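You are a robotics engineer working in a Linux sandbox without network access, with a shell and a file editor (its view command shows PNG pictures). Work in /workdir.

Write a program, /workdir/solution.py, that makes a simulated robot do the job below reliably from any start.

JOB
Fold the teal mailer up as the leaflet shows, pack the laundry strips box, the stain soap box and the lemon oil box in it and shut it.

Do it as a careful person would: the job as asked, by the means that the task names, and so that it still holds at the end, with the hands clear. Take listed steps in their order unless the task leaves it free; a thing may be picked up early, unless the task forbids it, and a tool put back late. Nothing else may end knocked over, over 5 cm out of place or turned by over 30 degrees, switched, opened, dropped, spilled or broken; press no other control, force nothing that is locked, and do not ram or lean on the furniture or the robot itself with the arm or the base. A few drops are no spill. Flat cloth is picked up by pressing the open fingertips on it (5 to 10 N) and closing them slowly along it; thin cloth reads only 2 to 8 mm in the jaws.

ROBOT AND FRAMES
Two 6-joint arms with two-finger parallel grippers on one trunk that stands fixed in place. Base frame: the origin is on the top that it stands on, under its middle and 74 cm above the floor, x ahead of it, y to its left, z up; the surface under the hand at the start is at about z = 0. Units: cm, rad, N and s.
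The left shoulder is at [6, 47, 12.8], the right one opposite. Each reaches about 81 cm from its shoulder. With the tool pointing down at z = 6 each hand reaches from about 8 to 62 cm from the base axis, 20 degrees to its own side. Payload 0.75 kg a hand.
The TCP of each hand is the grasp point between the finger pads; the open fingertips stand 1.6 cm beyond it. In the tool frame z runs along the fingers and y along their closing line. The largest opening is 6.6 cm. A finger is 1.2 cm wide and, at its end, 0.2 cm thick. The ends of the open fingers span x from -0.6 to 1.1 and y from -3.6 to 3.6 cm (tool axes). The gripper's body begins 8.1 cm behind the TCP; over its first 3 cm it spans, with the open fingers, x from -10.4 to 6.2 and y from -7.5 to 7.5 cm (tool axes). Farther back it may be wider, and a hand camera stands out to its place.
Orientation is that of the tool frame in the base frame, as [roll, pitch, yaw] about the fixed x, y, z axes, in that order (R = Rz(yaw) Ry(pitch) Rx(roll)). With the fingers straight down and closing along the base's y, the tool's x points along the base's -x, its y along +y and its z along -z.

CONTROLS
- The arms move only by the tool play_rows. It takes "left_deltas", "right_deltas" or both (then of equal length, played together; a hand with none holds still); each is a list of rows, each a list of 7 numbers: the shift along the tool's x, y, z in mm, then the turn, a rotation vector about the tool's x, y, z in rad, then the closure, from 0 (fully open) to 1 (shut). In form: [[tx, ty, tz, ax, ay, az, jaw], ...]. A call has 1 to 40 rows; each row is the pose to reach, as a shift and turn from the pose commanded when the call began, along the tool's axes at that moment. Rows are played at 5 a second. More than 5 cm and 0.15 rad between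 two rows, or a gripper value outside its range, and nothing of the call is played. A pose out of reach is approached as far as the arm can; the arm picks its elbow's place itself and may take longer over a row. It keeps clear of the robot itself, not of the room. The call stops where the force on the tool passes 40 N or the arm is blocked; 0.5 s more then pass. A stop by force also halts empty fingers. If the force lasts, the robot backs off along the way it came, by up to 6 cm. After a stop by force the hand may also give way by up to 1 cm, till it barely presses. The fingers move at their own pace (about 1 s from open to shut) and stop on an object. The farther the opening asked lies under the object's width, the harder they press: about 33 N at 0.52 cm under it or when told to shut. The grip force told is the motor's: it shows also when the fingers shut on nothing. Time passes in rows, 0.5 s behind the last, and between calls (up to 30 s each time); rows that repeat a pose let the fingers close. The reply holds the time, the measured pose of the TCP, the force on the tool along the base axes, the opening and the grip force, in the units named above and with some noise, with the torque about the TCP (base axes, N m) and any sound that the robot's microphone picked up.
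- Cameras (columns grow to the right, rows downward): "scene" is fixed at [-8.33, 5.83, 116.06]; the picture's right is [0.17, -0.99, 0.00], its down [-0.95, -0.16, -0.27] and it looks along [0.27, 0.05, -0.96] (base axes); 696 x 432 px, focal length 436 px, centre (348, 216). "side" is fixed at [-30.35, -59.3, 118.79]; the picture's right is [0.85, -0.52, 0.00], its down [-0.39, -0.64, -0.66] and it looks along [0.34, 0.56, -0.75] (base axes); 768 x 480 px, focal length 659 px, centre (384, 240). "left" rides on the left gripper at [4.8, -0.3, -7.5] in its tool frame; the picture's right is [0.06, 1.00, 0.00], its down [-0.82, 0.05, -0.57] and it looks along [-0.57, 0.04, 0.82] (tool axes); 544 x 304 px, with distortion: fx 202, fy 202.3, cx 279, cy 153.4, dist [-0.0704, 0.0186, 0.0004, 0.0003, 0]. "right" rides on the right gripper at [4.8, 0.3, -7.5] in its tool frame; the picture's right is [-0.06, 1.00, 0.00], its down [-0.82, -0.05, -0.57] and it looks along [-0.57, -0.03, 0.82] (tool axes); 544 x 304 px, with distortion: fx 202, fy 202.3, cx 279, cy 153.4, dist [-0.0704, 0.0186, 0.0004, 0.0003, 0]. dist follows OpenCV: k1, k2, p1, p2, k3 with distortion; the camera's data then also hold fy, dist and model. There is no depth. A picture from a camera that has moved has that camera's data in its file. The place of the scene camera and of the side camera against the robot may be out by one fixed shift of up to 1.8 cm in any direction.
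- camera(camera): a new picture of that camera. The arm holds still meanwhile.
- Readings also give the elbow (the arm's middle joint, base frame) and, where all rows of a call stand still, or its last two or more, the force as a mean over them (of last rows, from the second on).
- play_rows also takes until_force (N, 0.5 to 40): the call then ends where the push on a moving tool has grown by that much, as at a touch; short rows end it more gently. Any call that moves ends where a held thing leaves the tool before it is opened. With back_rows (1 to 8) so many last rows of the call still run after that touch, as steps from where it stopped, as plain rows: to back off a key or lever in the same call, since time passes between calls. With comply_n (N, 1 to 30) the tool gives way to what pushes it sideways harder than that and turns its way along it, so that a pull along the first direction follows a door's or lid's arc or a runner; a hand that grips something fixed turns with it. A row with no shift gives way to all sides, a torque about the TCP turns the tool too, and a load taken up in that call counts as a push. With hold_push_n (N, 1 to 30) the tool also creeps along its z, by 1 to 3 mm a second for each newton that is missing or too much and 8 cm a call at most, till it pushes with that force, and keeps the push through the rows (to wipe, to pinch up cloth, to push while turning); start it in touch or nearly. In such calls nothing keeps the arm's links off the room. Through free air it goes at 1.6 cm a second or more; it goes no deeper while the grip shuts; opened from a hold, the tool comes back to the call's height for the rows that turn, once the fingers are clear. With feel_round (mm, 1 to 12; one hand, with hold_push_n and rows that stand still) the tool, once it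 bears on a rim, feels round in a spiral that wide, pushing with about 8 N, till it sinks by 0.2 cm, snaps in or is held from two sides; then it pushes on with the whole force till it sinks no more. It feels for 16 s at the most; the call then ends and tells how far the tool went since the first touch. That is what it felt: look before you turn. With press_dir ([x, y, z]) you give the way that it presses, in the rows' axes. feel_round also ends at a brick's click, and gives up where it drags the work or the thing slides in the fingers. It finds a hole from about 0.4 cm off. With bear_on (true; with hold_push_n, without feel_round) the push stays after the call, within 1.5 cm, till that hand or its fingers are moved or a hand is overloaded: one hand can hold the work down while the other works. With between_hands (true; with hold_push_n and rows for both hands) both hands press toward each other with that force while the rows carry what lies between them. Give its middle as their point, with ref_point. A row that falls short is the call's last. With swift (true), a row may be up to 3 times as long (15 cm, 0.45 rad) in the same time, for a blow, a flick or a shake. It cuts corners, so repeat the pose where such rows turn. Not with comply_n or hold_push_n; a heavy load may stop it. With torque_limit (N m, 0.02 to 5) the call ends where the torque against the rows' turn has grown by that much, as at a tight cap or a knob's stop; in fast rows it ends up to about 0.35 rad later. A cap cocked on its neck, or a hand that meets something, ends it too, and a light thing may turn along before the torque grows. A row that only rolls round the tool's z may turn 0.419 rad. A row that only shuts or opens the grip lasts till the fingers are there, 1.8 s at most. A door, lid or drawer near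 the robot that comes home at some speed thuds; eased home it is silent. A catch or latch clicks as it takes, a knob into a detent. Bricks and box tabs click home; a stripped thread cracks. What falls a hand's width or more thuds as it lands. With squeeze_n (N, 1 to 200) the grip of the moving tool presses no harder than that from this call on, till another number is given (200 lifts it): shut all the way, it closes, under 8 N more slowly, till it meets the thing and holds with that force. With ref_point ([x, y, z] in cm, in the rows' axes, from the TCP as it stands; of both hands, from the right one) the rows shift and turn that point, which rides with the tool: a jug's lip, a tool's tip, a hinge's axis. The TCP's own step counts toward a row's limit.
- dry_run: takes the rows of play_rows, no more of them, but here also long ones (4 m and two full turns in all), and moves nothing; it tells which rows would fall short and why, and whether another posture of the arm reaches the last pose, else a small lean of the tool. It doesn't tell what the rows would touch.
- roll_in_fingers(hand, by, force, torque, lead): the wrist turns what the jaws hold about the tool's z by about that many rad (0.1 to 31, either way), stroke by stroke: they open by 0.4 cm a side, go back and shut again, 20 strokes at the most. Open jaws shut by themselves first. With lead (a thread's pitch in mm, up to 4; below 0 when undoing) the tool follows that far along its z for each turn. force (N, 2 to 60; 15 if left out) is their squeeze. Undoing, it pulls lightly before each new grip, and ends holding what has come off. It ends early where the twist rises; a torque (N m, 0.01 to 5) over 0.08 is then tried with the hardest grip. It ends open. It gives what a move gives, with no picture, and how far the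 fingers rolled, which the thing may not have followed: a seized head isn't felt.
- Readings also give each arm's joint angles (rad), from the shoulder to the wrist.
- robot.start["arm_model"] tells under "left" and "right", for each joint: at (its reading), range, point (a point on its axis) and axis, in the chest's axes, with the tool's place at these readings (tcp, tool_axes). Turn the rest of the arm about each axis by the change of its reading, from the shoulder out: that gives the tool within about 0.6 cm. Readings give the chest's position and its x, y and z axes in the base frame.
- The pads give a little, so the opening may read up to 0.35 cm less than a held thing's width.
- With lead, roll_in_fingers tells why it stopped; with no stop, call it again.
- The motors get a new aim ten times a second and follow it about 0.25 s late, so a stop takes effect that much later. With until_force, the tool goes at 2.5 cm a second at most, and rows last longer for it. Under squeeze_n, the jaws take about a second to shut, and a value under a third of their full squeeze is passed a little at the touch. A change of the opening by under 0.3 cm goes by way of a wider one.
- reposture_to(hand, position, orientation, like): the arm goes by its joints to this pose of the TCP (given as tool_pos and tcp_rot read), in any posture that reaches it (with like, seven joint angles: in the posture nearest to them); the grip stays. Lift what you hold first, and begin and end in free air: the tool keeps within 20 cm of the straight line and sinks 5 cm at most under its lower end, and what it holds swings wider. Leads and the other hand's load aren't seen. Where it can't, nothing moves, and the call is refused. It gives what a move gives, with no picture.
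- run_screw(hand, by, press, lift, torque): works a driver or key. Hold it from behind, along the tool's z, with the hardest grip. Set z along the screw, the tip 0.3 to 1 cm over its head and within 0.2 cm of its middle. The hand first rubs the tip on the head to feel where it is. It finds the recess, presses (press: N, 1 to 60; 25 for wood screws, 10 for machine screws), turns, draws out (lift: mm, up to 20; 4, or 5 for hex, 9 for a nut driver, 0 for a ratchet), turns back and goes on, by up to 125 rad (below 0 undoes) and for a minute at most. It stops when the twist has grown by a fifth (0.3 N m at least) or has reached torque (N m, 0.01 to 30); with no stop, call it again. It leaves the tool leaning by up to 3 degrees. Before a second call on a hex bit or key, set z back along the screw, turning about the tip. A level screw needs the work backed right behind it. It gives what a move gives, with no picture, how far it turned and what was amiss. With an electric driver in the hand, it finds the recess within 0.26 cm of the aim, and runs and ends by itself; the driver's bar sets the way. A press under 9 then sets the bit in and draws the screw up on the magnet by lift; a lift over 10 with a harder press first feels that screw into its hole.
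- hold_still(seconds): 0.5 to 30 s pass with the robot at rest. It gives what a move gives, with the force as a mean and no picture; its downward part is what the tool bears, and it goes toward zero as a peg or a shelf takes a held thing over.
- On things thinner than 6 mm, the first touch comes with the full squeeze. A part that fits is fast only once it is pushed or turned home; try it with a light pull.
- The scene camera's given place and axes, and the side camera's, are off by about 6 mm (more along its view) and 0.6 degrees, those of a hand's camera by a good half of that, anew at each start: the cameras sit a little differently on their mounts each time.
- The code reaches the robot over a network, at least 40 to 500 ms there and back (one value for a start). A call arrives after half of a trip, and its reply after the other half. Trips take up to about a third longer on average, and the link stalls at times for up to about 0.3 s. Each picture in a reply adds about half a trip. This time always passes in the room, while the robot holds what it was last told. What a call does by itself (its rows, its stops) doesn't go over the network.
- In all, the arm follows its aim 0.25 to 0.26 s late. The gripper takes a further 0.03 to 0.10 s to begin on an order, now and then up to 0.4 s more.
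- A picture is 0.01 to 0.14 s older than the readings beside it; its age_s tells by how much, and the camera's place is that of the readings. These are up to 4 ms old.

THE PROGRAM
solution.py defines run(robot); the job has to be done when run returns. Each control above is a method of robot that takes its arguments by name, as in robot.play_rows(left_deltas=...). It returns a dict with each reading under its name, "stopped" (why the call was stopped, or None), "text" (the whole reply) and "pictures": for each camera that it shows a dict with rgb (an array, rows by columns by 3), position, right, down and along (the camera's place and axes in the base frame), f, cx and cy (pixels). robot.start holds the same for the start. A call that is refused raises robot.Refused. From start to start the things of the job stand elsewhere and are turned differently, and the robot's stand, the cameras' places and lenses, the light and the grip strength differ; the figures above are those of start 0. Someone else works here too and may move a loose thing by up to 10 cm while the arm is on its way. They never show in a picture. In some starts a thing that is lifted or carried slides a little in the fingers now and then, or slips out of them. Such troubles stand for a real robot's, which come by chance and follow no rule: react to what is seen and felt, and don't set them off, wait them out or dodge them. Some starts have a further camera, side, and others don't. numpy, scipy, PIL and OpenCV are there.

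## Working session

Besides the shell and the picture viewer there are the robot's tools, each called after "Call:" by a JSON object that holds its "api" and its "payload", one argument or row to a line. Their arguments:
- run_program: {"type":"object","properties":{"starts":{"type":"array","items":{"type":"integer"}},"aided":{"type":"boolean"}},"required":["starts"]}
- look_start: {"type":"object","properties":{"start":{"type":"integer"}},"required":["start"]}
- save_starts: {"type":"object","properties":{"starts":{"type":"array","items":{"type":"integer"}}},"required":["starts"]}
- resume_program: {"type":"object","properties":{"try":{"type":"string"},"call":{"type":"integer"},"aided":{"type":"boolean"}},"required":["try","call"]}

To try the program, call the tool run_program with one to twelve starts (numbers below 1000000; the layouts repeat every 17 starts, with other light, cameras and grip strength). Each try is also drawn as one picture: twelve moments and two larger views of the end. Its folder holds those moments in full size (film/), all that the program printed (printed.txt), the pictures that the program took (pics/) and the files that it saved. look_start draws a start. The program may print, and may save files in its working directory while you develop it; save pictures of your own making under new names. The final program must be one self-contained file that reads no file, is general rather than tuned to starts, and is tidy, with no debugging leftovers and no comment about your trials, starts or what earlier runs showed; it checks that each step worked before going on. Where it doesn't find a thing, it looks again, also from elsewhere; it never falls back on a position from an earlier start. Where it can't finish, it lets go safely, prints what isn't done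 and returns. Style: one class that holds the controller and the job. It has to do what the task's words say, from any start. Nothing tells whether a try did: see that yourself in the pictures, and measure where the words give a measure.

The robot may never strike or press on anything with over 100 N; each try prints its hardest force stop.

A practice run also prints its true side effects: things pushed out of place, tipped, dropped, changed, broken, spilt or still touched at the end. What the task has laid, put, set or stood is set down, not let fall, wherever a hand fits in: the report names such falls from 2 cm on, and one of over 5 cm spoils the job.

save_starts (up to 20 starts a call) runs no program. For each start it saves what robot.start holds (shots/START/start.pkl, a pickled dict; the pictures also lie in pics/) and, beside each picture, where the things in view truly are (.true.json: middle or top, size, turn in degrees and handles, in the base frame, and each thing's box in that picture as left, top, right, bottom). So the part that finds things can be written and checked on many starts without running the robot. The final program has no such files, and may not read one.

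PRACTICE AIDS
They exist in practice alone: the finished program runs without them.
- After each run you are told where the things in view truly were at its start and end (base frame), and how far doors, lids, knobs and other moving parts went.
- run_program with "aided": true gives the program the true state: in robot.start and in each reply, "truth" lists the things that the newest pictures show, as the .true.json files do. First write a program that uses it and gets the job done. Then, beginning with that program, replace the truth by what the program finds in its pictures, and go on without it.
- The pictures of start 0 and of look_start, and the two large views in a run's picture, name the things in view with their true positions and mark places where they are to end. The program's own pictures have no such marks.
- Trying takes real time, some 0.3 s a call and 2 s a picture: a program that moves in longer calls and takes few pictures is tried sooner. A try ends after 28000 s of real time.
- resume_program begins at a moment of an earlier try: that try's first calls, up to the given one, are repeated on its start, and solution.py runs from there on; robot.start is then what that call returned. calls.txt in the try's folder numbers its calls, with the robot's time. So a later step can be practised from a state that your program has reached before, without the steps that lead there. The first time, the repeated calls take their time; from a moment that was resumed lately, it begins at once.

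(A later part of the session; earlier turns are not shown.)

```bash
cd /workdir; cat dev/lib.py dev/ctl.py
```

```text
import numpy as np, pickle, os, cv2
from scipy.spatial.transform import Rotation as Rot
np.set_printoptions(precision=2,suppress=True,linewidth=160)
A=lambda *a: np.array(a if len(a)>1 else a[0],float)
unit=lambda v: np.asarray(v,float)/np.linalg.norm(v)
rad=np.radians; deg=np.degrees
def rv(v): return Rot.from_rotvec(v).as_matrix()
def lg(R): return Rot.from_matrix(R).as_rotvec()
def Rz(a): return rv([0,0,a])
def frame(z,y):
    z=unit(z); y=np.asarray(y,float); y=unit(y-z*(y@z)); return np.column_stack([np.cross(y,z),y,z])
def framex(z,x):
    z=unit(z); x=np.asarray(x,float); x=unit(x-z*(x@z)); return np.column_stack([x,np.cross(z,x),z])
DOWN=frame([0,0,-1],[0,1,0])
SHORT={'right inner wall':'Ri','right wall top':'Rt','right outer wall':'Ro','left inner wall':'Li','left wall top':'Lt','left outer wall':'Lo','front wall':'F','back wall':'B','lid':'Lid','tuck flap':'Tk','right front ear':'eRF','left front ear':'eLF','right back ear':'eRB','left back ear':'eLB','right lid wing':'wR','left lid wing':'wL'}
class Bot:
    def __init__(s,robot):
        s.r=robot; s.last=robot.start; s.T={}; s.n=0; s.out=open('log.txt','w'); s.k=0; s.shots=[]
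        s.cmd={}; s.jaw={}
        s.note(robot.start)
        for h in('left','right'):
            if h+'_tool_pos' not in s.last: s.last=s.call('hold_still',seconds=0.5)
            s.cmd[h]=s.pose(h); s.jaw[h]=float(np.clip(1-s.last[h+'_grip_width']/6.6,0,1))
            if s.jaw[h]<0.03: s.jaw[h]=0
            if s.jaw[h]>0.9: s.jaw[h]=1
    def log(s,*a): print(*a,file=s.out,flush=True)
    def note(s,r):
        for t in r.get('truth') or []: s.T[t['name']]=t
        s.cur={t['name']:t for t in r.get('truth') or []} or getattr(s,'cur',{})
    def call(s,name,**k):
        r=getattr(s.r,name)(**k); s.n+=1; s.note(r)
        if 'left_tool_pos' in r: s.last=r
        if r.get('stopped'): s.log('  STOPPED',s.n,name,r['stopped'].split('(the readings')[0].replace('the force on the tool passed its limit','force'),[canon(h,r[h+'_joint angles']) for h in SH if h+' hand' in r['stopped']])
        for key in r:
            if any(w in key for w in('sound','heard','short','note','out of reach')): s.log('  ',s.n,key,r[key])
        return r
    def pose(s,h): return A(s.last[h+'_tool_pos']),Rot.from_euler('xyz',s.last[h+'_tcp_rot']).as_matrix()
    def tip(s,h,off=(0,0,1.6)):
        p,R=s.pose(h); return p+R@A(off)
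    def goto(s,h,p,R,like=None):
        k=dict(like=like) if like is not None else {}
        r=s.call('reposture_to',hand=h,position=[float(x) for x in p],orientation=[float(x) for x in Rot.from_matrix(R).as_euler('xyz')],**k)
        s.cmd[h]=(A(p),R); return r
    def play(s,step=2.0,turn=0.12,**kw):
        """left/right: list of waypoints (p,R,jaw) same count; interpolated together"""
        W={h:kw.pop(h) for h in('left','right') if kw.get(h) is not None}
        kw.pop('left',None);kw.pop('right',None)
        N=max(len(w) for w in W.values())
        rows={h:[] for h in W}; prev={h:(*s.cmd[h],s.jaw[h]) for h in W}
        for i in range(N):
            nx={}
            for h in W:
                w=W[h][min(i,len(W[h])-1)]
                nx[h]=(prev[h][0] if w[0] is None else A(w[0]),prev[h][1] if w[1] is None else w[1],prev[h][2] if len(w)<3 or w[2] is None else w[2])
            n=max(1,int(np.ceil(max(max(np.linalg.norm(nx[h][0]-prev[h][0])/step,np.linalg.norm(lg(prev[h][1].T@nx[h][1]))/turn) for h in W)-1e-6)))
            for h in W:
                a,b=prev[h],nx[h]; d=lg(a[1].T@b[1])
                for j in range(1,n+1): rows[h].append((a[0]+(b[0]-a[0])*j/n,a[1]@rv(d*j/n),a[2]+(b[2]-a[2])*j/n))
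            prev=nx
        M=len(next(iter(rows.values())))
        for i in range(0,M,40):
            k={}
            for h in W:
                p0,R0=s.cmd[h]
                k[h+'_deltas']=[[float(x) for x in(*(R0.T@(p-p0)*10),*lg(R0.T@R),np.clip(j,0,1))] for p,R,j in rows[h][i:i+40]]
            r=s.call('play_rows',**k,**kw)
            for h in W:
                p,R,j=rows[h][i:i+40][-1]; s.cmd[h]=(p,R); s.jaw[h]=j
            if r.get('stopped'):
                for h in W: s.cmd[h]=s.pose(h)
                break
        return r
    def move(s,h,p=None,R=None,jaw=None,**kw): return s.play(**{h:[(p,R,jaw)]},**kw)
    def grip(s,h,jaw,**kw): return s.play(**{h:[(None,None,jaw)]*2},**kw)
    def st(s,h,tag=''):
        p,R=s.pose(h); c,C=s.cmd[h]
        s.log(f'{s.n} {tag} {h[0]} p',p,'err',p-c,'rerr',deg(lg(R@C.T)),'F',A(s.last[h+'_force']),'w',s.last[h+'_grip_width'])
    def pic(s,c):
        r=s.call('camera',camera=c); return r['pictures'][c]
    def look(s,tag='',cams=('scene',)):
        T={}
        for c in cams:
            p=s.pic(c); T.update(s.cur); s.shots.append((tag,c,p,dict(s.cur),dict((k,v) for k,v in s.last.items() if k not in('pictures','truth','text'))))
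        m=T.get('teal mailer')
        s.log(s.n,tag,'M',(m['centre'],m['yaw'],m['tilt']) if m else None,' '.join(f"{v}={T['teal mailer '+k]['now']:.0f}" for k,v in SHORT.items() if 'teal mailer '+k in T and abs(T['teal mailer '+k]['now'])>=1))
    def mail(s):
        m=s.T['teal mailer']; return A(*m['centre'][:2],0),Rz(rad(m['yaw']))
    def save(s):
        pickle.dump(s.shots,open('shots.pkl','wb'))
        pickle.dump((s.cmd,s.jaw,s.n),open('state.pkl','wb'))
SH={'left':A(6,47,12.8),'right':A(6,-47,12.8)}
L1,L2,L3,E0=30.585,30.0,20.0,0.196
def ik(h,p,R,flip=False):
    """joint angles (6) or None; arm plane angle, shoulder, elbow, roll, pitch, roll"""
    w=A(p)-L3*R[:,2]-SH[h]; psi=np.arctan2(w[1],w[0]); r=np.hypot(w[0],w[1]); d=np.hypot(r,w[2])
    c=(d*d-L1*L1-L2*L2)/(2*L1*L2)
    if abs(c)>1: return None
    e=np.arccos(c); a=np.arctan2(r,w[2])-np.arctan2(L2*np.sin(e),L1+L2*c)
    j1=a-E0; j3=e+E0
    F=Rz(psi)@rv([0,j1+j3,0]); Q=F.T@R
    j4,j5,j6=Rot.from_matrix(Q).as_euler('ZYZ')
    if flip: j4,j5,j6=j4+np.pi,-j5,j6+np.pi
    wrap=lambda x:(x+np.pi)%(2*np.pi)-np.pi
    return A(psi,j1,j3,wrap(j4),j5,wrap(j6))
def reach(h,p,R): return np.linalg.norm(A(p)-L3*R[:,2]-SH[h])
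def lean(az,tilt):
    """tool z: tilted from straight down toward azimuth az (deg)"""
    return A(np.sin(rad(tilt))*np.cos(rad(az)),np.sin(rad(tilt))*np.sin(rad(az)),-np.cos(rad(tilt)))
def _servo(s,h,p,R=None,n=3,tol=0.12,**kw):
    R=s.cmd[h][1] if R is None else R
    s.move(h,p,R,**kw)
    for i in range(n):
        e=A(p)-s.pose(h)[0]
        if np.linalg.norm(e)<tol: break
        s.move(h,s.cmd[h][0]+e)
Bot.servo=_servo
def _touch(s,h,f=6,d=4,dirn=(0,0,-1)):
    return s.move(h,s.cmd[h][0]+d*A(dirn),step=0.3,until_force=f)
Bot.touch=_touch
def _press(s,h,f=10,n=6,bear=True):
    R=s.cmd[h][1]
    r=s.play(**{h:[(None,None)]*n},hold_push_n=f,press_dir=[float(x) for x in R.T@A(0,0,-1)],**(dict(bear_on=True) if bear else {}))
    s.cmd[h]=(s.pose(h)[0],R); return r
Bot.press=_press
def proj(p,X):
    d=np.atleast_2d(X)-p['position']; z=d@p['along']; x=d@p['right']/z; y=d@p['down']/z
    if 'dist' in p:
        k1,k2,p1,p2,_=p['dist']; r=x*x+y*y; g=1+k1*r+k2*r*r; x,y=x*g+2*p1*x*y+p2*(r+2*x*x),y*g+p1*(r+2*y*y)+2*p2*x*y
    return np.stack([p['cx']+p['f']*x,p['cy']+p.get('fy',p['f'])*y],-1)
def true_pose(T):
    """mailer pose refined from part centres"""
    m=T['teal mailer']; P=[];Q=[]
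    for n,uv in{'teal mailer':(0,0),'teal mailer lid':(0,19.74),'teal mailer tuck flap':(0,29.17),'teal mailer back wall':(0,9.96),'teal mailer right outer wall':(13.88,0),'teal mailer left outer wall':(-13.88,0),'teal mailer right inner wall':(21.61,0),'teal mailer left inner wall':(-21.61,0),'teal mailer right lid wing':(11.87,19.8),'teal mailer left lid wing':(-11.87,19.8),'teal mailer right back ear':(12.87,9.8),'teal mailer left back ear':(-12.87,9.8)}.items():
        if n in T: P.append(complex(*uv)); Q.append(complex(*T[n]['centre'][:2]))
    P=np.array(P);Q=np.array(Q); a=np.angle(((Q-Q.mean())*np.conj(P-P.mean())).sum()); c=Q.mean()-P.mean()*np.exp(1j*a)
    return A(c.real,c.imag,0),a
def axes_points(h,q):
    """joint axes and points of the canonical arm"""
    F0=Rz(q[0]); s=SH[h]; e=s+L1*(F0@rv([0,q[1]+E0,0]))[:,2]; F=F0@rv([0,q[1]+q[2],0]); w=e+L2*F[:,2]
    G=F@Rz(q[3]); H=G@rv([0,q[4],0]); R=H@Rz(q[5])
    return A([0,0,1],F0[:,1],F0[:,1],F[:,2],G[:,1],H[:,2]),A(s,s,e,w,w,w),w+L3*R[:,2],R
def canon(h,j):
    j=A(j)[[0,1,3,4,5,6]]; return j*(A(-1,1,1,-1,1,-1) if h=='left' else 1)
from lib import *
OFF={'left':rad([1.0,0.4,-1.15,-0.83,3.0,0.33]),'right':rad([1.02,0.36,-0.55,-2.06,-0.79,0.6])}
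TIP=A(0,0,1.6); UP=A(0,0,1)
def grav(q,h):
    ax,pt,P,R=axes_points(h,q)
    ms=[(0.8,(pt[1]+pt[2])/2,2),(0.7,(pt[2]+pt[3])/2,3),(0.9,P-R[:,2]*12-R[:,0]*0.8,6)]
    return A([sum(m*9.81*ax[j]@np.cross(c-pt[j],[0,0,-1])/100 for m,c,k in ms if j<k) for j in range(6)])
FA=rad([.14,.11,.13,.2,.29,.17]); FB=rad([0,.15,.14,.57,.48,.72]); FC=rad([0,.10,.11,.2,0,.3])
def ikn(h,p,R,q0,w=(0,0,0,1,1,1)):
    c=[ik(h,p,R,f) for f in(False,True)]
    return None if c[0] is None else min(c,key=lambda q:np.abs(q-q0)@A(w)+(9 if q[4]<-1.8 else 0))
def jw(w): return float(np.clip(1-w/6.6,0,1))
class C(Bot):
    """poses are (tip between the fingers, R) in the true frame"""
    def __init__(s,robot):
        super().__init__(robot); s.aim={}; s.fs={}; s.q={}
        for h in('left','right'):
            s.aim[h]=s.now(h); s.fs[h]=np.zeros(6); s.q[h]=s.qt(h)
    def qt(s,h): return canon(h,s.last[h+'_joint angles'])+OFF[h]
    def now(s,h):
        p,R=s.pose(h); q0=canon(h,s.last[h+'_joint angles']); q=ikn(h,p,R,q0)
        if q is None or np.abs(q-q0).max()>0.05: q=q0
        _,_,P,R=axes_points(h,q+OFF[h]); return P+R@TIP,R
    def motor(s,h,P,R,F=None):
        q=ikn(h,P-R@TIP,R,s.q[h])
        if q is None: raise ValueError(f'{h} cannot reach {P} {reach(h,P-R@TIP,R):.1f}')
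        dq=(q-s.q[h]+np.pi)%(2*np.pi)-np.pi; s.fs[h]=np.clip(s.fs[h]+dq/0.003,-1,1); s.q[h]=q; g=grav(q,h)
        c=q-OFF[h]-FB*g+s.fs[h]*(FA+FC*np.abs(g))
        if F is not None:
            ax,pt,_,_=axes_points(h,q); c=c+np.cross(ax,(P-pt)/100)@F*A(1/300,1/300,1/300,1/100,1/100,1/80)
        _,_,p,Rr=axes_points(h,c); return p,Rr
    def go(s,h,P,R,w=None):
        if w is not None and abs(jw(w)-s.jaw[h])>0.01: s.jaws(h,w)
        q=ikn(h,A(P)-R@TIP,R,np.zeros(6)*A(1,1,1,1,1,1),(0,0,0,1,0,0.5))
        if q is None: raise ValueError(f'{h} cannot reach {P} {reach(h,A(P)-R@TIP,R):.1f}')
        s.fs[h]=np.clip(s.fs[h]+(q-s.q[h])/0.003,-1,1); s.q[h]=q; j=q*(A(-1,1,1,-1,1,-1) if h=='left' else 1)
        s.aim[h]=(A(P),R); return s.goto(h,*s.motor(h,A(P),R),like=[float(x) for x in(j[0],j[1],0,*j[2:])])
    def jaws(s,h,w,**kw): return Bot.play(s,**{h:[(None,None,jw(w))]*2},**kw)
    def path(s,h,pts,step=1.5,turn=0.09,F=None,**kw):
        """pts: (P,R,width) with None for unchanged"""
        a=(*s.aim[h],s.jaw[h]); rows=[]
        for w in pts:
            b=(a[0] if w[0] is None else A(w[0]),a[1] if len(w)<2 or w[1] is None else w[1],a[2] if len(w)<3 or w[2] is None else jw(w[2]))
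            d=lg(a[1].T@b[1]); n=max(1,int(np.ceil(max(np.linalg.norm(b[0]-a[0])/step,np.linalg.norm(d)/turn)-1e-6)))
            for j in range(1,n+1): rows.append((*s.motor(h,a[0]+(b[0]-a[0])*j/n,a[1]@rv(d*j/n),F),a[2]+(b[2]-a[2])*j/n))
            a=b
        s.aim[h]=a[:2]; r=Bot.play(s,step=4.5,turn=0.14,**{h:rows},**kw)
        if r.get('stopped'): s.aim[h]=s.now(h)
        return r
    def to(s,h,P=None,R=None,w=None,**kw): return s.path(h,[(P,R,w)],**kw)
    def by(s,h,d,**kw): return s.to(h,s.aim[h][0]+A(d),**kw)
    def frame_m(s):
        c,a=true_pose(s.T) if getattr(s,'flat',False) else (A(*s.T['teal mailer']['centre'][:2],0),rad(s.T['teal mailer']['yaw']))
        s.c,s.M=c,Rz(a)
    def W(s,*p): return s.c+s.M@A(*p)
    def ts(s,h,tag=''):
        P,R=s.now(h); a,Ra=s.aim[h]; L=lambda v:s.M.T@v
        s.log(f'{s.n} {tag} {h[0]} uvz',L(P-s.c),'err',L(P-a),'r',np.round(deg(L(lg(R@Ra.T))),1),'F',np.round(L(A(s.last[h+'_force'])),0),'w',s.last[h+'_grip_width'])
    def ori(s,h,P,z,y=None,x=None,prefer=None):
        """tool along z (mailer frame), closing line along +-y, whichever the wrist likes"""
        best=None
        for sg in(1,-1):
            R=s.M@(frame(z,sg*A(y)) if y is not None else framex(z,sg*A(x))); q=ik(h,P-R@TIP,R)
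            if q is None: continue
            cost=abs(q[5]) if prefer is None else -R[:,0]@(s.M@A(prefer))
            if best is None or cost<best[0]: best=(cost,R)
        if best is None: raise ValueError(f'{h} cannot reach {P}')
        return best[1]
    def park(s,h):
        s.go(h,A(30,38 if h=='left' else -25,24),DOWN)
```

```bash
cd /workdir; cat dev/nav.py
```

```text
from ctl import *
import vis
HULL=A([(0,0,1.2,.5),(0,0,0,1),(0,0,-1.5,1.6),(0,0,-3.2,2.2),(0,0,-5.2,2.9),(-9,0,-11.8,3.0),(-5,0,-12.5,1.8),(5.4,0,-8.2,1.2),(-1,0,-11.5,3.3),(-1,0,-16,3.3),(0,0,-20,3.6)]+[(x,y,-8.6,1.4) for x in(-.8,1.8) for y in(-6.6,-4.6,-2.6,2.6,4.6,6.6)])
QLO=A(-3.0,-1.75,0.15,-2.98,-1.78,-2.98); QHI=A(3.0,1.18,2.75,2.98,2.15,2.98)
def _grid(pts,d=1.5):
    lo,hi=pts[:,:2].min(0),pts[:,:2].max(0); poly=pts[:,:2].astype(np.float32)
    G=[(u,v,.15) for u in np.arange(lo[0]+.3,hi[0],d) for v in np.arange(lo[1]+.3,hi[1],d) if cv2.pointPolygonTest(poly,(float(u),float(v)),False)>0]
    return np.vstack([A(G).reshape(-1,3)]+[np.linspace(a,b,int(np.linalg.norm(a-b)/d)+1,endpoint=False) for a,b in zip(pts,np.roll(pts,-1,0))])
GRID={n:_grid(p[3]) for n,p in vis.PAN.items()}
CEN={'F':(0,-9.85),'B':(0,9.96),'Lid':(0,19.74),'Tk':(0,29.17)}
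for g,n in((1,'R'),(-1,'L')): CEN.update({n+'o':(g*13.88,0),n+'t':(g*17.75,0),n+'i':(g*21.61,0),'w'+n:(g*11.87,19.8),'e'+n+'B':(g*12.87,9.8),'e'+n+'F':(g*12.87,-9.8)})
CEN={k:A(*v,.15) for k,v in CEN.items()}
def spheres(h,q,w=0):
    ax,pt,P,R=axes_points(h,q); S=[P+HULL[:,:3]@R.T,np.linspace(pt[3],pt[2],7)[1:]]; r=[HULL[:,3],np.full(6,3.8)]
    if w>1: S.append(P+A([(0,k*(w/2+y),z) for k in(1,-1) for y,z in((0,1.2),(.6,-1),(1,-3.5))])@R.T); r.append([.5,1.1,1.7]*2)
    return np.vstack(S),np.concatenate(r)
def gap(a,b): return (np.linalg.norm(a[0][:,None]-b[0],axis=2)-a[1][:,None]-b[1]).min()
OTHER={'left':'right','right':'left'}
class N(C):
    def __init__(s,robot):
        super().__init__(robot); s.ang={}
    def look(s,tag='',cams=('scene',)):
        T={}
        for c in cams:
            p=s.pic(c); T.update(s.cur); s.shots.append((tag,c,p,dict(s.cur),dict((k,v) for k,v in s.last.items() if k not in('pictures','truth','text'))))
            s.ang.update({v:s.cur['teal mailer '+k]['now'] for k,v in SHORT.items() if 'teal mailer '+k in s.cur})
        m=s.T['teal mailer']; s.frame_m(); s.infer(T)
        s.log(s.n,tag,'M',m['centre'][:2],m['yaw'],m['tilt'] or '',' '.join(f"{k}={v:.0f}" for k,v in s.ang.items() if abs(v-getattr(s,'told',{}).get(k,0))>=1)); s.told=dict(s.ang)
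    def infer(s,T):
        if type(s.r).__name__=="Fake": return
        seen={v:T['teal mailer '+k] for k,v in SHORT.items() if 'teal mailer '+k in T}; hid=set()
        for n in seen:
            while n!='base':
                if n not in seen: hid.add(n)
                n=vis.PAN[n][0]
        hid=sorted(hid)
        if not hid: return
        def f(x):
            Fr=vis.frames({**s.ang,**dict(zip(hid,x))}); return np.r_[np.concatenate([s.c+s.M@(Fr[n][0]@CEN[n]+Fr[n][1])-t['centre'] for n,t in seen.items()]),0.002*(x-x0)]
        x0=A([s.ang.get(n,0.) for n in hid]); s.ang.update(zip(hid,vis.least_squares(f,x0).x))
    def cloud(s):
        X=np.vstack([GRID[n]@R.T+t for n,(R,t) in vis.frames(s.ang).items()]); return s.c+X@s.M.T,np.full(len(X),0.3)
    def track(s,h,poses):
        """joint path for poses, on the wrist branch with the most room"""
        best=(-9,None)
        for flip in(False,True):
            Q=[ik(h,poses[0][0]-poses[0][1]@TIP,poses[0][1],flip)]
            for p in poses[1:]:
                if Q[-1] is not None: Q.append(ikn(h,p[0]-p[1]@TIP,p[1],Q[-1]))
            if Q[-1] is None: raise ValueError(f'{h} cannot reach {poses[len(Q)-1][0]}')
            Q=np.unwrap(A(Q),axis=0); m=min((Q-QLO).min(),(QHI-Q).min(),np.abs(Q[:,4]).min()-0.22,0.3)-0.01*flip
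            if m>best[0]: best=(m,Q)
        return best
    def dense(s,pts,a=None):
        out=[]; a=a or pts[0]
        for w in pts:
            b=(a[0] if w[0] is None else A(w[0]),a[1] if len(w)<2 or w[1] is None else w[1]); d=lg(a[1].T@b[1]); n=int(max(np.linalg.norm(b[0]-a[0])/2,np.linalg.norm(d)/.1))+1
            out+=[(a[0]+(b[0]-a[0])*j/n,a[1]@rv(d*j/n)) for j in range(1,n+1)]; a=b
        return out
    def room(s,h,q0,q1,obs,w):
        S=[spheres(h,q0+(q1-q0)*t,w) for t in np.linspace(0,1,16)]
        g=A([min(gap(a,obs),(a[0][:,2]-a[1]).min()-1.5) for a in S]); return (g-np.minimum(np.linspace(g[0]-.3,g[0]+12,16),np.minimum(np.linspace(g[-1]+12,g[-1]-.3,16),2.5))).min()
    def goq(s,h,q):
        _,_,P,R=axes_points(h,q); P=P+R@TIP; s.fs[h]=np.clip(s.fs[h]+(q-s.q[h])/0.003,-1,1); s.q[h]=q; j=q*(A(-1,1,1,-1,1,-1) if h=='left' else 1)
        s.aim[h]=(P,R); s.goto(h,*s.motor(h,P,R),like=[float(x) for x in(j[0],j[1],0,*j[2:])])
    def reach_q(s,h,q,w=None):
        o=OTHER[h]; a,c=s.cloud(),spheres(o,s.q[o],6.6*(1-s.jaw[o])); obs=np.vstack([a[0],c[0]]),np.r_[a[1],c[1]]; q0=s.q[h]; ww=max(w or 0,6.6*(1-s.jaw[h]))
        via=[]
        if s.room(h,q0,q,obs,ww)<0:
            sg=1 if h=='left' else -1; cands=[]
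            for t in(0.5,0,1):
                for up in(0.3,0.6):
                    for out in(0,0.35): cands.append([q0+(q-q0)*t+A(sg*out,-up,0,0,0,0)])
            cands+=[[q0+A(sg*out,-up,0,0,0,0),q+A(sg*out,-up,0,0,0,0)] for up in(0.25,0.5) for out in(0,0.3)]
            sc=[min(s.room(h,x,y,obs,ww) for x,y in zip([q0]+v,v+[q])) for v in cands]; k=next((i for i,x in enumerate(sc) if x>=0),int(np.argmax(sc))); via=cands[k]
            if sc[k]<0: s.log('  tight transit',h,round(sc[k],1))
        for v in via: s.goq(h,v)
        s.goq(h,q)
        if w is not None and abs(jw(w)-s.jaw[h])>0.01: s.jaws(h,w)
    def begin(s,h,pts,w=None):
        """go to pts[0] in a posture from which all pts can be run"""
        m,Q=s.track(h,s.dense(pts))
        if m<0: s.log('  joint margin',h,round(m,2),Q.min(0),Q.max(0),np.abs(Q[:,4]).min().round(2))
        s.reach_q(h,Q[0],w)
    def go(s,h,P,R,w=None): s.begin(h,[(A(P),R)],w)
    def park(s,h): s.go(h,A(30,42 if h=='left' else -28,24),DOWN)
```

```bash
cd /workdir; cat dev/ops.py
```

```text
from nav import *
def dirv(a): return A(-np.cos(rad(a)),np.sin(rad(a)))
def nout(a): return A(-np.sin(rad(a)),-np.cos(rad(a)))
class Plane:
    """2-D work plane: s along 'inward' direction e, z up; tool slanted about its closing line"""
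    def __init__(s,b,h,origin,e,slant=0,cam=None):
        s.o=b.W(*origin,0); s.e=b.M@A(*e,0); s.ax=np.cross(UP,s.e); s.h=h
        side=s.ax*np.sign(s.ax@(s.o-SH[h])); z=-UP*np.cos(rad(slant))+side*np.sin(rad(slant))
        s.R0=min((frame(z,k*s.e) for k in(1,-1)),key=lambda R:abs(ik(h,s.o,R)[5]) if cam is None else -R[:,0]@b.M@A(cam))
    def pose(s,Q,E,w=None,finger=0):
        """finger=1: Q is the pad tip of the outer finger"""
        if finger: Q=Q-finger*nout(E)*w/2
        return s.o+s.e*Q[0]+UP*Q[1],rv(s.ax*rad(E-90))@s.R0,w
def ang(b,n): return b.ang[n]
def enter(b,pl,H,th,Lp=6.9,depth=2.8):
    h=pl.h; t=max(46,th); Ed=H+dirv(th)*Lp-nout(t)*0.7
    p=pl.pose(Ed+dirv(t)*3+A(0,3),t); b.go(h,p[0],p[1],2.6)
    b.path(h,[pl.pose(Ed+dirv(t)*1.5,t),pl.pose(Ed-dirv(t)*depth,t),pl.pose(H+dirv(t)*(Lp-depth),t,0)]); b.jaws(h,0); return t
HAND={1:'right',-1:'left'}
def swept(b,h,pts):
    S=[spheres(h,q,p[2] if len(p)>2 and p[2] else 0) for p in pts for q in[ik(h,p[0]-p[1]@TIP,p[1])]]; return np.vstack([a[0] for a in S]),np.concatenate([a[1] for a in S])
def hold(b,s,u,v,avoid,f=10):
    """hand of side s presses the base at (u,v), in the attitude with the most room"""
    h=HAND[s]; P=b.W(u,v,0.55); X,r=b.cloud(); X=X[X[:,2]>1.2]; card=X,np.full(len(X),0.2); best=(-99,)
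    for ln in(0,8,16,24,32,40):
        for az in(0,-30,30)[:3 if ln else 1]:
            z=b.M@A(-s*np.cos(rad(az))*np.sin(rad(ln)),np.sin(rad(az))*np.sin(rad(ln)),-np.cos(rad(ln)))
            for ro in range(0,360,20):
                R=framex(z,Rz(rad(ro))[:,0]); Q=[ik(h,p-R@TIP,R) for p in(P,P+UP-z*9)]
                if Q[0] is None or Q[1] is None: continue
                Q=A(Q); m=min((Q-QLO).min(),(QHI-Q).min(),Q[:,4].min()-0.3,Q[:,2].min()-0.65)
                if m<0.03: continue
                S=spheres(h,Q[0]); sc=min(gap(S,card),gap(S,avoid)-1.5,2)-0.01*ln-0.05*abs(Q[0][5])
                if sc>best[0]: best=(sc,R,ln,az,ro)
    R=best[1]; b.log('  hold',np.round(best[0],1),best[2:])
    b.begin(h,[(P+UP-R[:,2]*9,R),(P,R)],0); b.path(h,[(P+1*UP,)],step=2.5); b.to(h,P,F=A(0,0,-f),step=0.4); b.ts(h,'hold')
def leave(b,h,d=9):
    P,R=b.aim[h]; b.path(h,[(P+UP,),(P+UP-R[:,2]*d,)],step=2.5); b.park(h)
def ear(b,s,k,th,top=150,r=4.2,hh=3.2,e00=0):
    """side s, k=+1 back / -1 front"""
    h=HAND[s]; H=A(s*10,k*6.4,0.15); w=A(0,k*np.cos(rad(th)),np.sin(rad(th))); n=A(0,-k*np.sin(rad(th)),np.cos(rad(th))); e0=A(s,0,0); pts=[]; R=None
    for ph in np.linspace(e00-25,top,17):
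        P=b.W(*(H+hh*w+r*(np.cos(rad(ph))*e0+np.sin(rad(ph))*n)))
        if k>0: az=rad(np.interp(ph,[45,top],[-5,65])); el=rad(np.interp(ph,[10,65,top],[38,65,62])); z=A(-s*np.cos(az)*np.cos(el),np.sin(az)*np.cos(el),-np.sin(el)); x=A(0,0,-1)
        else: z=A(-s*0.2,np.interp(ph,[60,top],[0.35,0]),-1); x=A(0.3*s,1,0)
        pts.append((P,b.M@framex(z,x)))
    P,R=pts[0]; pre=[(P-R[:,2]*6+UP*2,R),(P-R[:,2]*4,R)]; b.begin(h,pre+pts,0); b.path(h,pre[1:]+pts,step=1.2); b.ts(h,'ear'); b.look('ear',('scene',))
    P,R=pts[-1]; b.path(h,pts[-2:-7:-1]+[(pts[-6][0]+b.M@A(s*3,0,0),),(pts[-6][0]+b.M@A(s*8,0,8),)])

def carry(b,h,c,yaw,th,u=0,r=4.6):
    """pinch the standing front wall and slide the mailer"""
    pl=Plane(b,h,(u,-6.4),(0,1),slant=12); H=A(0,.15); P,R,_=pl.pose(H+dirv(th)*r,th)
    b.go(h,P-R[:,2]*8,R,3.5); b.to(h,P); b.jaws(h,0)
    T=Rz(rad(yaw))@b.M.T; P2=A(*c,0)+T@(P-b.c); b.to(h,P2,T@R); b.jaws(h,3.5); b.to(h,P2-(T@R)[:,2]*8); b.park(h); b.look('moved',('scene',)); b.frame_m()
def edge(b,h,H,d,Lp,slant=0,t0=2.6,top=55,cl=1.3,f=12):
    """H hinge point (u,v), d outward"""
    M=b.M; H=b.W(*H,0.15); d=M@A(*d,0); ax=np.cross(d,UP)
    z=rv(d*rad(slant))@-UP; R=min((frame(z,s*d) for s in(1,-1)),key=lambda R:abs(ik(h,H,R)[5])); R=rv(-ax*rad(t0))@R
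    P=H+d*(Lp+0.3-3.3); P[2]=0.6*abs(np.sin(rad(slant)))+0.3
    b.go(h,P+5*UP,R,6.6); b.to(h,P+0.8*UP); b.to(h,P,F=A(0,0,-f),step=0.3); b.ts(h,'down')
    dz=b.now(h)[0][2]-P[2]; P=P-d*0.4
    b.path(h,[(P,R,6.6-cl)]*3,F=A(0,0,-f)); b.log('grip',b.last[h+'_gripper_force'])
    b.path(h,[(H+rv(ax*rad(a))@(P-H),rv(ax*rad(a))@R) for a in np.arange(3,top+.1,3)],F=A(0,0,-f)); g=b.last[h+'_gripper_force']; b.ts(h,f'top {g}')
    b.path(h,[(H+rv(ax*rad(a))@(P-H)+UP*dz,rv(ax*rad(a))@R) for a in np.arange(top,top-28,-4)]); b.to(h,w=6.6)
    b.by(h,-b.aim[h][1][:,2]*3+UP*4); b.look('rel',(h,)); return g>2
def chain(o,T,r,t=None):
    t=T/2 if t is None else t
    return A(0,.15)+7.09*dirv(o)+0.67*dirv(o+t)+r*dirv(o+T)
def sidewall(b,s,r=4.0):
    h=HAND[s]; k='R' if s>0 else 'L'; pl=Plane(b,h,(s*10.33,0),(-s,0)); T0=b.ang.get(k+'t',0)+b.ang[k+'i']; o0=b.ang.get(k+'o',0); pts=[]
    for o in np.linspace(o0,90,19):
        T=T0+(50-T0)*(o-o0)/(90-o0); th=o+T; E=np.interp(th,[45,100],[46,68]); d=np.interp(th,[45,85],[1.5,6.7-r])
        Q=chain(o,T,6.7)-d*dirv(max(th,E+24))+nout(th)*0.35; w=np.interp(th,[70,125],[0,6.6])
        pts.append(pl.pose(Q,E,w,-1))
    P,R,_=pts[0]; pre=[(P-pl.e*2+UP*5,R,0),(P-pl.e*2,R,0)]; p2=[]
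    for T in np.linspace(50,180,27)[1:]:
        E=np.interp(T,[120,175],[68,90]); Q=chain(90,T,r)+nout(90+T)*0.17; w=min(6.6,(Q[0]+0.17)/np.sin(rad(E))); p2.append(pl.pose(Q,E,w,-1))
    hold(b,-s,-s*4,0,swept(b,h,(pts+p2)[::3])); b.begin(h,pre+pts+p2,0); b.path(h,pre[1:]); cams=('side',h)
    for seg in(pts[:10],pts[10:],p2[:8],p2[8:16],p2[16:22],p2[22:]): b.path(h,seg); b.ts(h); b.look('sw',cams)
    b.jaws(h,0); b.log(b.last[h+'_grip_width']); b.look('shut',cams)
def holdat(b,h,P,R,f=10):
    b.begin(h,[(P+UP*3-R[:,2]*6,R),(P,R)],0); b.path(h,[(P+1*UP,)],step=2.5); b.to(h,P,F=A(0,0,-f),step=0.4); b.ts(h,'hold')
def backwall(b,tops=(140,152,162,170,176)):
    h='left'; P=b.W(20,-3,0.55); holdat(b,'right',P,b.M@framex((-0.42,0.0,-0.9),(0,0,-1)))
    pl=Plane(b,h,(2,6.4),(0,-1),slant=15); H=A(0,.15); B0=b.ang['B']; pts=[]
    def at(a):
        r=np.interp(a,[100,150],[22.5,8]); Q=H+dirv(a)*r+nout(a)*0.15 if a>90 else H+dirv(a)*26+A(-0.15,-3.5)
        return pl.pose(Q,np.interp(a,[100,140],[90,82]),np.interp(a,[120,140],[6.6,2]),1)
    P,R,_=at(B0-7); pre=[(P+UP*6,R,6.6),(P,R,6.6)]; seq=lambda a,c:[at(x) for x in np.linspace(a,c,int(abs(a-c)/4)+2)[1:]]
    b.begin(h,pre+seq(B0,176),6.6); b.path(h,pre[1:]); a=B0-7
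    for c in(100,)+tops: b.path(h,seq(a,c),step=2); a=c; b.ts(h); b.look(str(c),('side','scene'))
    b.path(h,seq(a,85),step=2); b.by(h,(0,0,6)); b.park(h); leave(b,'right'); b.look('end',('side','scene',))
def frontwall(b,tops=(140,155,165,174)):
    h='left'; pl=Plane(b,h,(-2.5,-6.4),(0,1),slant=20); H=A(0,.15); r=4.1
    pin=lambda a:pl.pose(H+dirv(a)*r,a)
    prs=lambda a:pl.pose(H+dirv(a)*r+nout(a)*0.15,np.interp(a,[90,130],[90,78]),np.interp(a,[90,125],[0.5,3.8]),1)
    seq=lambda f,a,c:[f(x) for x in np.linspace(a,c,int(abs(a-c)/4)+2)[1:]]
    hold(b,1,7,2.5,swept(b,h,seq(prs,90,175)[::3]))
    t=enter(b,pl,H,b.ang['F']); b.path(h,seq(pin,t,90)); b.path(h,[prs(90)]*2); a=90
    for c in tops: b.path(h,seq(prs,a,c)); a=c; b.ts(h); b.look(str(c),('side',h))
    b.path(h,seq(prs,a,110)+[pl.pose(H+dirv(90)*r,90,4),pl.pose(H+dirv(90)*10,90,4)]); b.park(h); leave(b,'right'); b.look('end',('side','scene'))
def flatten(b,h='left',tops=(130,145,158,168,177),r=4.8,u=0,slant=20):
    pl=Plane(b,h,(u,-6.4),(0,1),slant=slant); H=A(0,.15); a=b.ang['F']-22
    prs=lambda a:pl.pose(H+dirv(a)*r+nout(a)*0.3,np.clip(a-30,48,85),0)
    seq=lambda a,c:[prs(x) for x in np.linspace(a,c,int(abs(a-c)/5)+2)[1:]]
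    hold(b,1,7,2.5,swept(b,h,seq(a,177)[::3]),f=17)
    P,R,_=prs(a); pre=[(P-pl.e*3+UP*6,R,0),(P-pl.e*2,R,0),(P,R,0)]; b.begin(h,pre+seq(a,177),0); b.path(h,pre[1:])
    for c in tops: b.path(h,seq(a,c)); a=c; b.ts(h); b.look(str(c),('side',h))
    b.path(h,seq(a,70)); b.by(h,-pl.e*2+UP*7); b.park(h); leave(b,'right'); b.look('end',('side','scene'))
def holdF(b,h,u,a,slant=20,f=8,r=4.3):
    pl=Plane(b,h,(u,-6.4),(0,1),slant=slant); H=A(0,.15); a0=b.ang['F']; at=lambda a:pl.pose(H+dirv(a)*r,a)[:2]
    P,R=at(a0); b.begin(h,[(P-R[:,2]*8,R),(P,R),at(a)],3.5); b.to(h,P); b.jaws(h,0); b.to(h,*at(a),F=R[:,2]*0+A(0,0,-f)); b.ts(h,'holdF')
    def free(a1=92):
        P,R=at(a1); b.to(h,P,R); b.jaws(h,3.5); b.to(h,P-R[:,2]*8); b.park(h)
    return free
def holdear(b,s,a=91,f=6,lean=35):
    h=HAND[s]; e=rad(b.ang['eRB' if s>0 else 'eLB'])
    def at(a):
        w=A(0,np.cos(rad(a)),np.sin(rad(a))); n=A(0,-np.sin(rad(a)),np.cos(rad(a)))
        return b.W(*(A(s*10.1,6.4,.15)+4.2*w+3.4*n)),b.M@framex(-(w*np.cos(rad(lean))+n*np.sin(rad(lean))),-n)
    P,R=at(b.ang['B']); seq=[at(x) for x in np.linspace(b.ang['B'],a,8)]
    b.begin(h,[(P-R[:,2]*8,R)]+seq,3.5); b.to(h,P); b.jaws(h,0); b.path(h,seq,F=A(0,0,-f)); b.ts(h,'holdear')
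    return Held(b,h,s,f)
def roll(b,s,r=4.0,v=-0.5,slant=25,cams=('side',)):
    h=HAND[s]; k='R' if s>0 else 'L'; pl=Plane(b,h,(s*10.33,v),(-s,0),slant,(0,-1,0)); T0=b.ang.get(k+'t',0)+b.ang[k+'i']; o0=b.ang.get(k+'o',0); pts=[]
    for o in np.linspace(o0,88,19):
        T=T0+(70-T0)*(o-o0)/(88-o0); th=o+T; E=np.interp(th,[45,100],[46,68]); d=np.interp(th,[45,85],[1.5,6.7-r])
        Q=chain(o,T,6.7,0.2*T)-d*dirv(max(th,E+24))+nout(th)*0.35; w=np.interp(th,[70,125],[0,6.6])
        pts.append(pl.pose(Q,E,w,-1))
    P,R,_=pts[0]; pre=[(P-pl.e*2+UP*5,R,0),(P-pl.e*2,R,0)]; p2=[]
    for T in np.linspace(70,180,23)[1:]:
        E=np.interp(T,[100,150],[68,90]); Q=chain(90,T,r,np.interp(T,[70,130,180],[14,30,90]))+nout(90+T)*0.17; w=min(6.6,(Q[0]+0.17)/np.sin(rad(E))); p2.append(pl.pose(Q,E,w,-1))
    b.begin(h,pre+pts+p2,0); b.path(h,pre[1:]); cams=cams+(h,)
    for seg in(pts[:10],pts[10:],p2[:6],p2[6:12],p2[12:17],p2[17:]): b.path(h,seg); b.ts(h); b.look('sw',cams)
    b.jaws(h,0); b.log(b.last[h+'_grip_width']); b.look('shut',cams)
def crease(b,s,v=-0.5,slant=25):
    h=HAND[s]; k='R' if s>0 else 'L'; pl=Plane(b,h,(s*10.33,v),(-s,0),slant,(0,-1,0)); t0=b.ang[k+'i']
    def under(t):
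        e=chain(0,t,6.7,0)+nout(t)*0.15; return pl.pose(e-dirv(46)*min(2.8,(e[1]-0.45)/np.sin(rad(46))),46,2.6,1)
    P,R,_=under(t0); pre=[(P-pl.e*2+UP*4,R,2.6),(P-pl.e*2,R,2.6),(P,R,2.6)]; up=[under(t) for t in np.linspace(t0,46,8)]
    pin=lambda o,T:pl.pose(chain(o,T,3.9,0.1*T),o+T,0)
    fold=[pin(0,T) for T in np.linspace(46,112,14)]; lift=[pin(o,115-o) for o in np.linspace(0,62,12)]
    b.begin(h,pre+up+fold+lift,2.6); b.path(h,pre[1:]+up+fold[:1]); b.jaws(h,0); b.look('pinch',('side',h)); b.path(h,fold); b.ts(h); b.look('fold',('side',h)); b.path(h,lift); b.ts(h); b.look('lift',('side',h))
    P,R,_=pin(35,55); b.to(h,P,R); b.jaws(h,3); b.by(h,UP*6); b.look('free',('side',h))
def raise_(b,s,v=-0.5,slant=20):
    h=HAND[s]; k='R' if s>0 else 'L'; pl=Plane(b,h,(s*10.33,v),(-s,0),slant,(0,-1,0)); o0=b.ang[k+'o']; T0=b.ang[k+'i']+b.ang[k+'t']
    pin=lambda o,T:pl.pose(chain(o,T,3.9,0.1*T),o+T,0)[:2]; P,R=pin(o0,T0)
    lift=[pin(o,np.interp(o,[o0,60],[T0,50])) for o in np.linspace(o0,75,14)]
    b.begin(h,[(P-R[:,2]*7,R)]+lift,3); b.to(h,P); b.jaws(h,0); b.path(h,lift); b.ts(h); b.look('lift',('side',h))
    b.path(h,[pin(o,52) for o in(68,60,52,45)]); b.jaws(h,3); b.by(h,-b.aim[h][1][:,2]*6); b.look('free',('side',h))
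def roll2(b,s,v=-1,slant=20,d2=4.0,cams=('side',)):
    h=HAND[s]; k='R' if s>0 else 'L'; pl=Plane(b,h,(s*10.33,v),(-s,0),slant,(0,-1,0)); o0=b.ang[k+'o']; H=A(0,.15); E0=42
    Q=lambda o:H+7.76*dirv(o)-1.7*dirv(max(o,E0+24))+nout(o)*0.35
    p1=[pl.pose(Q(o),E0,0) for o in np.linspace(o0-4,76,10)]; P,R,_=p1[0]; pre=[(P-pl.e*3+UP*5,R,0),(P-pl.e*2.5,R,0)]
    Q1=A(-0.25,6.15); p2=[pl.pose(Q(76),E0,w,1) for w in(1,2,3)]+[pl.pose(Q(76)+(Q1-Q(76))*t,E0,3+2.3*t,1) for t in(.33,.66,1)]; p3=[]
    for T in np.linspace(60,180,25):
        P2=chain(90,T,d2,np.interp(T,[60,140,180],[6,20,90]))+nout(90+T)*0.17; P1=A(-0.2,min(6.15,P2[1])); d=P2-P1
        p3.append(pl.pose(P1,deg(np.arctan2(d[0],d[1])),np.linalg.norm(d),1))
    b.begin(h,pre+p1+p2+p3,0); b.path(h,pre[1:]); cams=cams+(h,)
    for seg in(p1,p2[:3],p2[3:],p3[:7],p3[7:13],p3[13:19],p3[19:]): b.path(h,seg); b.ts(h); b.look('sw',cams)
    b.jaws(h,0); b.log(b.last[h+'_grip_width']); b.look('shut',cams)
def slanted(p,sl,side):
    """turn a pose about its closing line so that the fingers point toward 'side'"""
    P,R=p[:2]; return (P,R@rv([0,rad(sl)*np.sign(R[:,0]@side),0]))+tuple(p[2:])
def roll3(b,s,v=-1.3,slant=25,cams=('side',)):
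    h=HAND[s]; k='R' if s>0 else 'L'; pl=Plane(b,h,(s*10.33,v),(-s,0),0,(0,-1,0)); o0=b.ang[k+'o']; H=A(0,.15); V=b.M[:,1]
    def st(o,T,r1,d2):
        P2=chain(o,T,d2,np.interp(T,[60,140,180],[3,15,90]))+nout(o+T)*0.17; P1=H+r1*dirv(o)+nout(o)*0.2
        if P2[0]>0: P1[1]=min(P1[1],P2[1])
        d=P2-P1; E=deg(np.arctan2(d[0],d[1])); return slanted(pl.pose(P1,E,np.linalg.norm(d),1),np.interp(E,[30,65],[0,slant]),V)
    p1=[st(o,102,5.9,4.4) for o in np.linspace(o0,90,13)]; p2=[st(90,T,5.9,4.4) for T in np.linspace(102,180,21)[1:]]
    P,R,w=p1[0]; pre=[(P-R[:,2]*6+UP*2,R,w),(P-R[:,2]*4.5,R,w)]
    b.begin(h,pre+p1+p2,w); b.path(h,pre[1:]); cams=cams+(h,)
    for seg in(p1[:1],p1[1:7],p1[7:],p2[:6],p2[6:11],p2[11:16],p2[16:]): b.path(h,seg); b.ts(h); b.look('sw',cams)
    b.jaws(h,0); b.log(b.last[h+'_grip_width']); b.look('shut',cams)
class Held:
    def __init__(x,b,h,s,f): x.b,x.h,x.s,x.f=b,h,s,f; x.P,x.R=b.aim[h]; x.o=b.W(s*10.4,0,0); x.ax=b.M[:,1]*s
    def tilt(x,a): T=rv(x.ax*rad(a)); x.b.to(x.h,x.o+T@(x.P-x.o),T@x.R,F=A(0,0,-x.f),turn=0.04)
    def __call__(x): b,h=x.b,x.h; b.to(h,x.P,x.R); b.jaws(h,3); b.to(h,x.P-x.R[:,2]*8); b.park(h)
def roll4(b,s,held,v=-1.3,slant=25,cams=('side',),tilt=8):
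    h=HAND[s]; pl=Plane(b,h,(s*10.33,v),(-s,0),0,(0,-1,0)); H=A(0,.15); V=b.M[:,1]; E0=40; p1=[]
    for o in np.linspace(15,88,16):
        l=np.interp(o,[15,45,88],[2.6,2.8,4.2]); T=np.interp(o,[15,40],[0,10]); th=o+T
        Q=chain(o,T,6.7)-l*dirv(max(th,E0+24))+nout(max(th,E0+24))*0.25; p1.append(pl.pose(Q,E0,np.interp(o,[45,88],[0,5.5]),-1))
    def st(T):
        d2=np.interp(T,[30,100],[2.5,3.8]); P2=chain(90,T,d2,np.interp(T,[12,110,140,180],[6,104,112,90]))+nout(90+T)*0.17; P1=A(-0.2,min(5.9,P2[1])); d=P2-P1
        E=max(E0,deg(np.arctan2(d[0],d[1]))); w=max(np.linalg.norm(d),np.interp(T,[12,50,51],[5.5,5.5,0])); return slanted(pl.pose(P2,E,w,-1),np.interp(E,[40,65],[0,slant]),V)
    p2=[st(T) for T in np.linspace(12,180,29)]
    P,R,_=p1[0]; pre=[(P-pl.e*4+UP*5,R,0),(P-pl.e*3.5,R,0),(P,R,0)]
    b.begin(h,pre+p1+p2,0); held.tilt(tilt); b.look('tilt',cams+(h,)); b.path(h,pre[1:]); held.tilt(0); cams=cams+(h,); b.look('under',cams)
    for seg in(p1[:8],p1[8:],p2[:6],p2[6:14],p2[14:19],p2[19:24],p2[24:]): b.path(h,seg); b.ts(h); b.look('sw',cams)
    b.jaws(h,0); b.log(b.last[h+'_grip_width']); b.look('shut',cams)
```

Call:
{"api": "resume_program", "payload": {
  "try": "034_start2",
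  "call": 228,
  "aided": true
}}

```text
start 2: the program ran to its end; ended at 379 s after 63 calls; force stops 0; side effects: none; picture: runs/039_start2/film.png
truly, at the start (base frame, cm): teal mailer middle [10.8, 20.3, 0.2], turned -111.0 degrees; laundry strips box middle [27.7, -22.1, 1.7], turned -76.0 degrees; teal mailer inside top [11.2, 20.2, 0.3], turned -111.0 degrees; stain soap box middle [18.9, -24.3, 1.8], turned -76.0 degrees; lemon oil box middle [10.7, -26.4, 1.8], turned -76.0 degrees; teal mailer tuck flap middle [38.0, 9.8, 0.2], turned to -0.0 degrees (shut 90.0, open 0.0); teal mailer lid middle [29.2, 13.2, 0.2], turned to -0.0 degrees (shut 90.0, open 0.0); teal mailer right lid wing middle [25.0, 2.1, 0.2], turned to 0.0 degrees (shut 90.0, open 0.0); teal mailer left lid wing middle [33.6, 24.2, 0.2], turned to 0.0 degrees (shut 90.0, open 0.0); teal mailer back wall middle [20.1, 16.7, 0.2], turned to -0.0 degrees (shut 90.0, open 0.0); small black board middle [19.2, -24.3, 0.5], turned -76.0 degrees; teal mailer right back ear middle [15.3, 4.8, 0.2], turned to 0.0 degrees (shut 90.0, open 0.0); teal mailer left back ear middle [24.6, 28.8, 0.2], turned to 0.0 degrees (shut 90.0, open 0.0); teal mailer right outer wall middle [5.8, 7.4, 0.2], turned to 0.0 degrees (shut 90.0, open 0.0); teal mailer left outer wall middle [15.9, 33.3, 0.2], turned to 0.0 degrees (shut 90.0, open 0.0); teal mailer right wall top middle [4.4, 3.8, 0.2], turned to 0.0 degrees (shut 90.0, open 0.0)
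truly, at the end (base frame, cm): teal mailer middle [31.5, 12.5, 0.2], turned -91.0 degrees; laundry strips box middle [27.7, -22.2, 1.7], turned -76.0 degrees; teal mailer inside top [31.9, 12.5, 0.3], turned -91.0 degrees; stain soap box middle [18.9, -24.4, 1.8], turned -76.0 degrees; lemon oil box middle [10.7, -26.5, 1.8], turned -76.0 degrees; teal mailer left wall top middle [31.7, 27.2, 6.0], turned to 55.8 degrees (shut 90.0, open 0.0); teal mailer left inner wall middle [31.6, 24.2, 8.3], turned to 39.6 degrees (shut 90.0, open 0.0); teal mailer left lid wing middle [42.7, 24.2, 12.7], turned to 0.2 degrees (shut 90.0, open 0.0); small black board middle [19.2, -24.3, 0.5], turned -76.0 degrees; teal mailer left outer wall middle [31.7, 25.0, 2.9], turned to 50.9 degrees (shut 90.0, open 0.0); teal mailer left front ear middle [28.0, 22.7, 3.6], turned to 85.9 degrees (shut 90.0, open 0.0); teal mailer left back ear middle [36.5, 22.7, 4.4], turned to 84.9 degrees (shut 90.0, open 0.0); orange t-shirt middle [33.6, 62.3, 3.1]; teal mailer right inner wall middle [31.3, -9.1, 0.3], turned to 0.4 degrees (shut 90.0, open 0.0); teal mailer tuck flap middle [45.9, 12.3, 21.5], turned to 0.0 degrees (shut 90.0, open 0.0); teal mailer right lid wing middle [42.4, 0.5, 12.7], turned to 0.6 degrees (shut 90.0, open 0.0)
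truly, parts that move: teal mailer tuck flap turns from 90 (shut) to 0 (open) degrees: -0 at the start, -0 to -0 on the way, 0 at the end; teal mailer lid turns from 90 (shut) to 0 (open) degrees: -0 at the start, -0.7 to -0 on the way, -0.7 at the end; teal mailer right lid wing turns from 90 (shut) to 0 (open) degrees: 0 at the start, 0 to 0.6 on the way, 0.6 at the end; teal mailer left lid wing turns from 90 (shut) to 0 (open) degrees: 0 at the start, 0 to 0.2 on the way, 0.2 at the end; teal mailer back wall turns from 90 (shut) to 0 (open) degrees: -0 at the start, -0 to 90.9 on the way, 69.9 at the end; teal mailer right back ear turns from 90 (shut) to 0 (open) degrees: 0 at the start, 0 to 90.1 on the way, 80.7 at the end; teal mailer left back ear turns from 90 (shut) to 0 (open) degrees: 0 at the start, 0 to 90 on the way, 84.9 at the end; teal mailer right outer wall turns from 90 (shut) to 0 (open) degrees: 0 at the start, 0 to 6.6 on the way, 0.5 at the end
```

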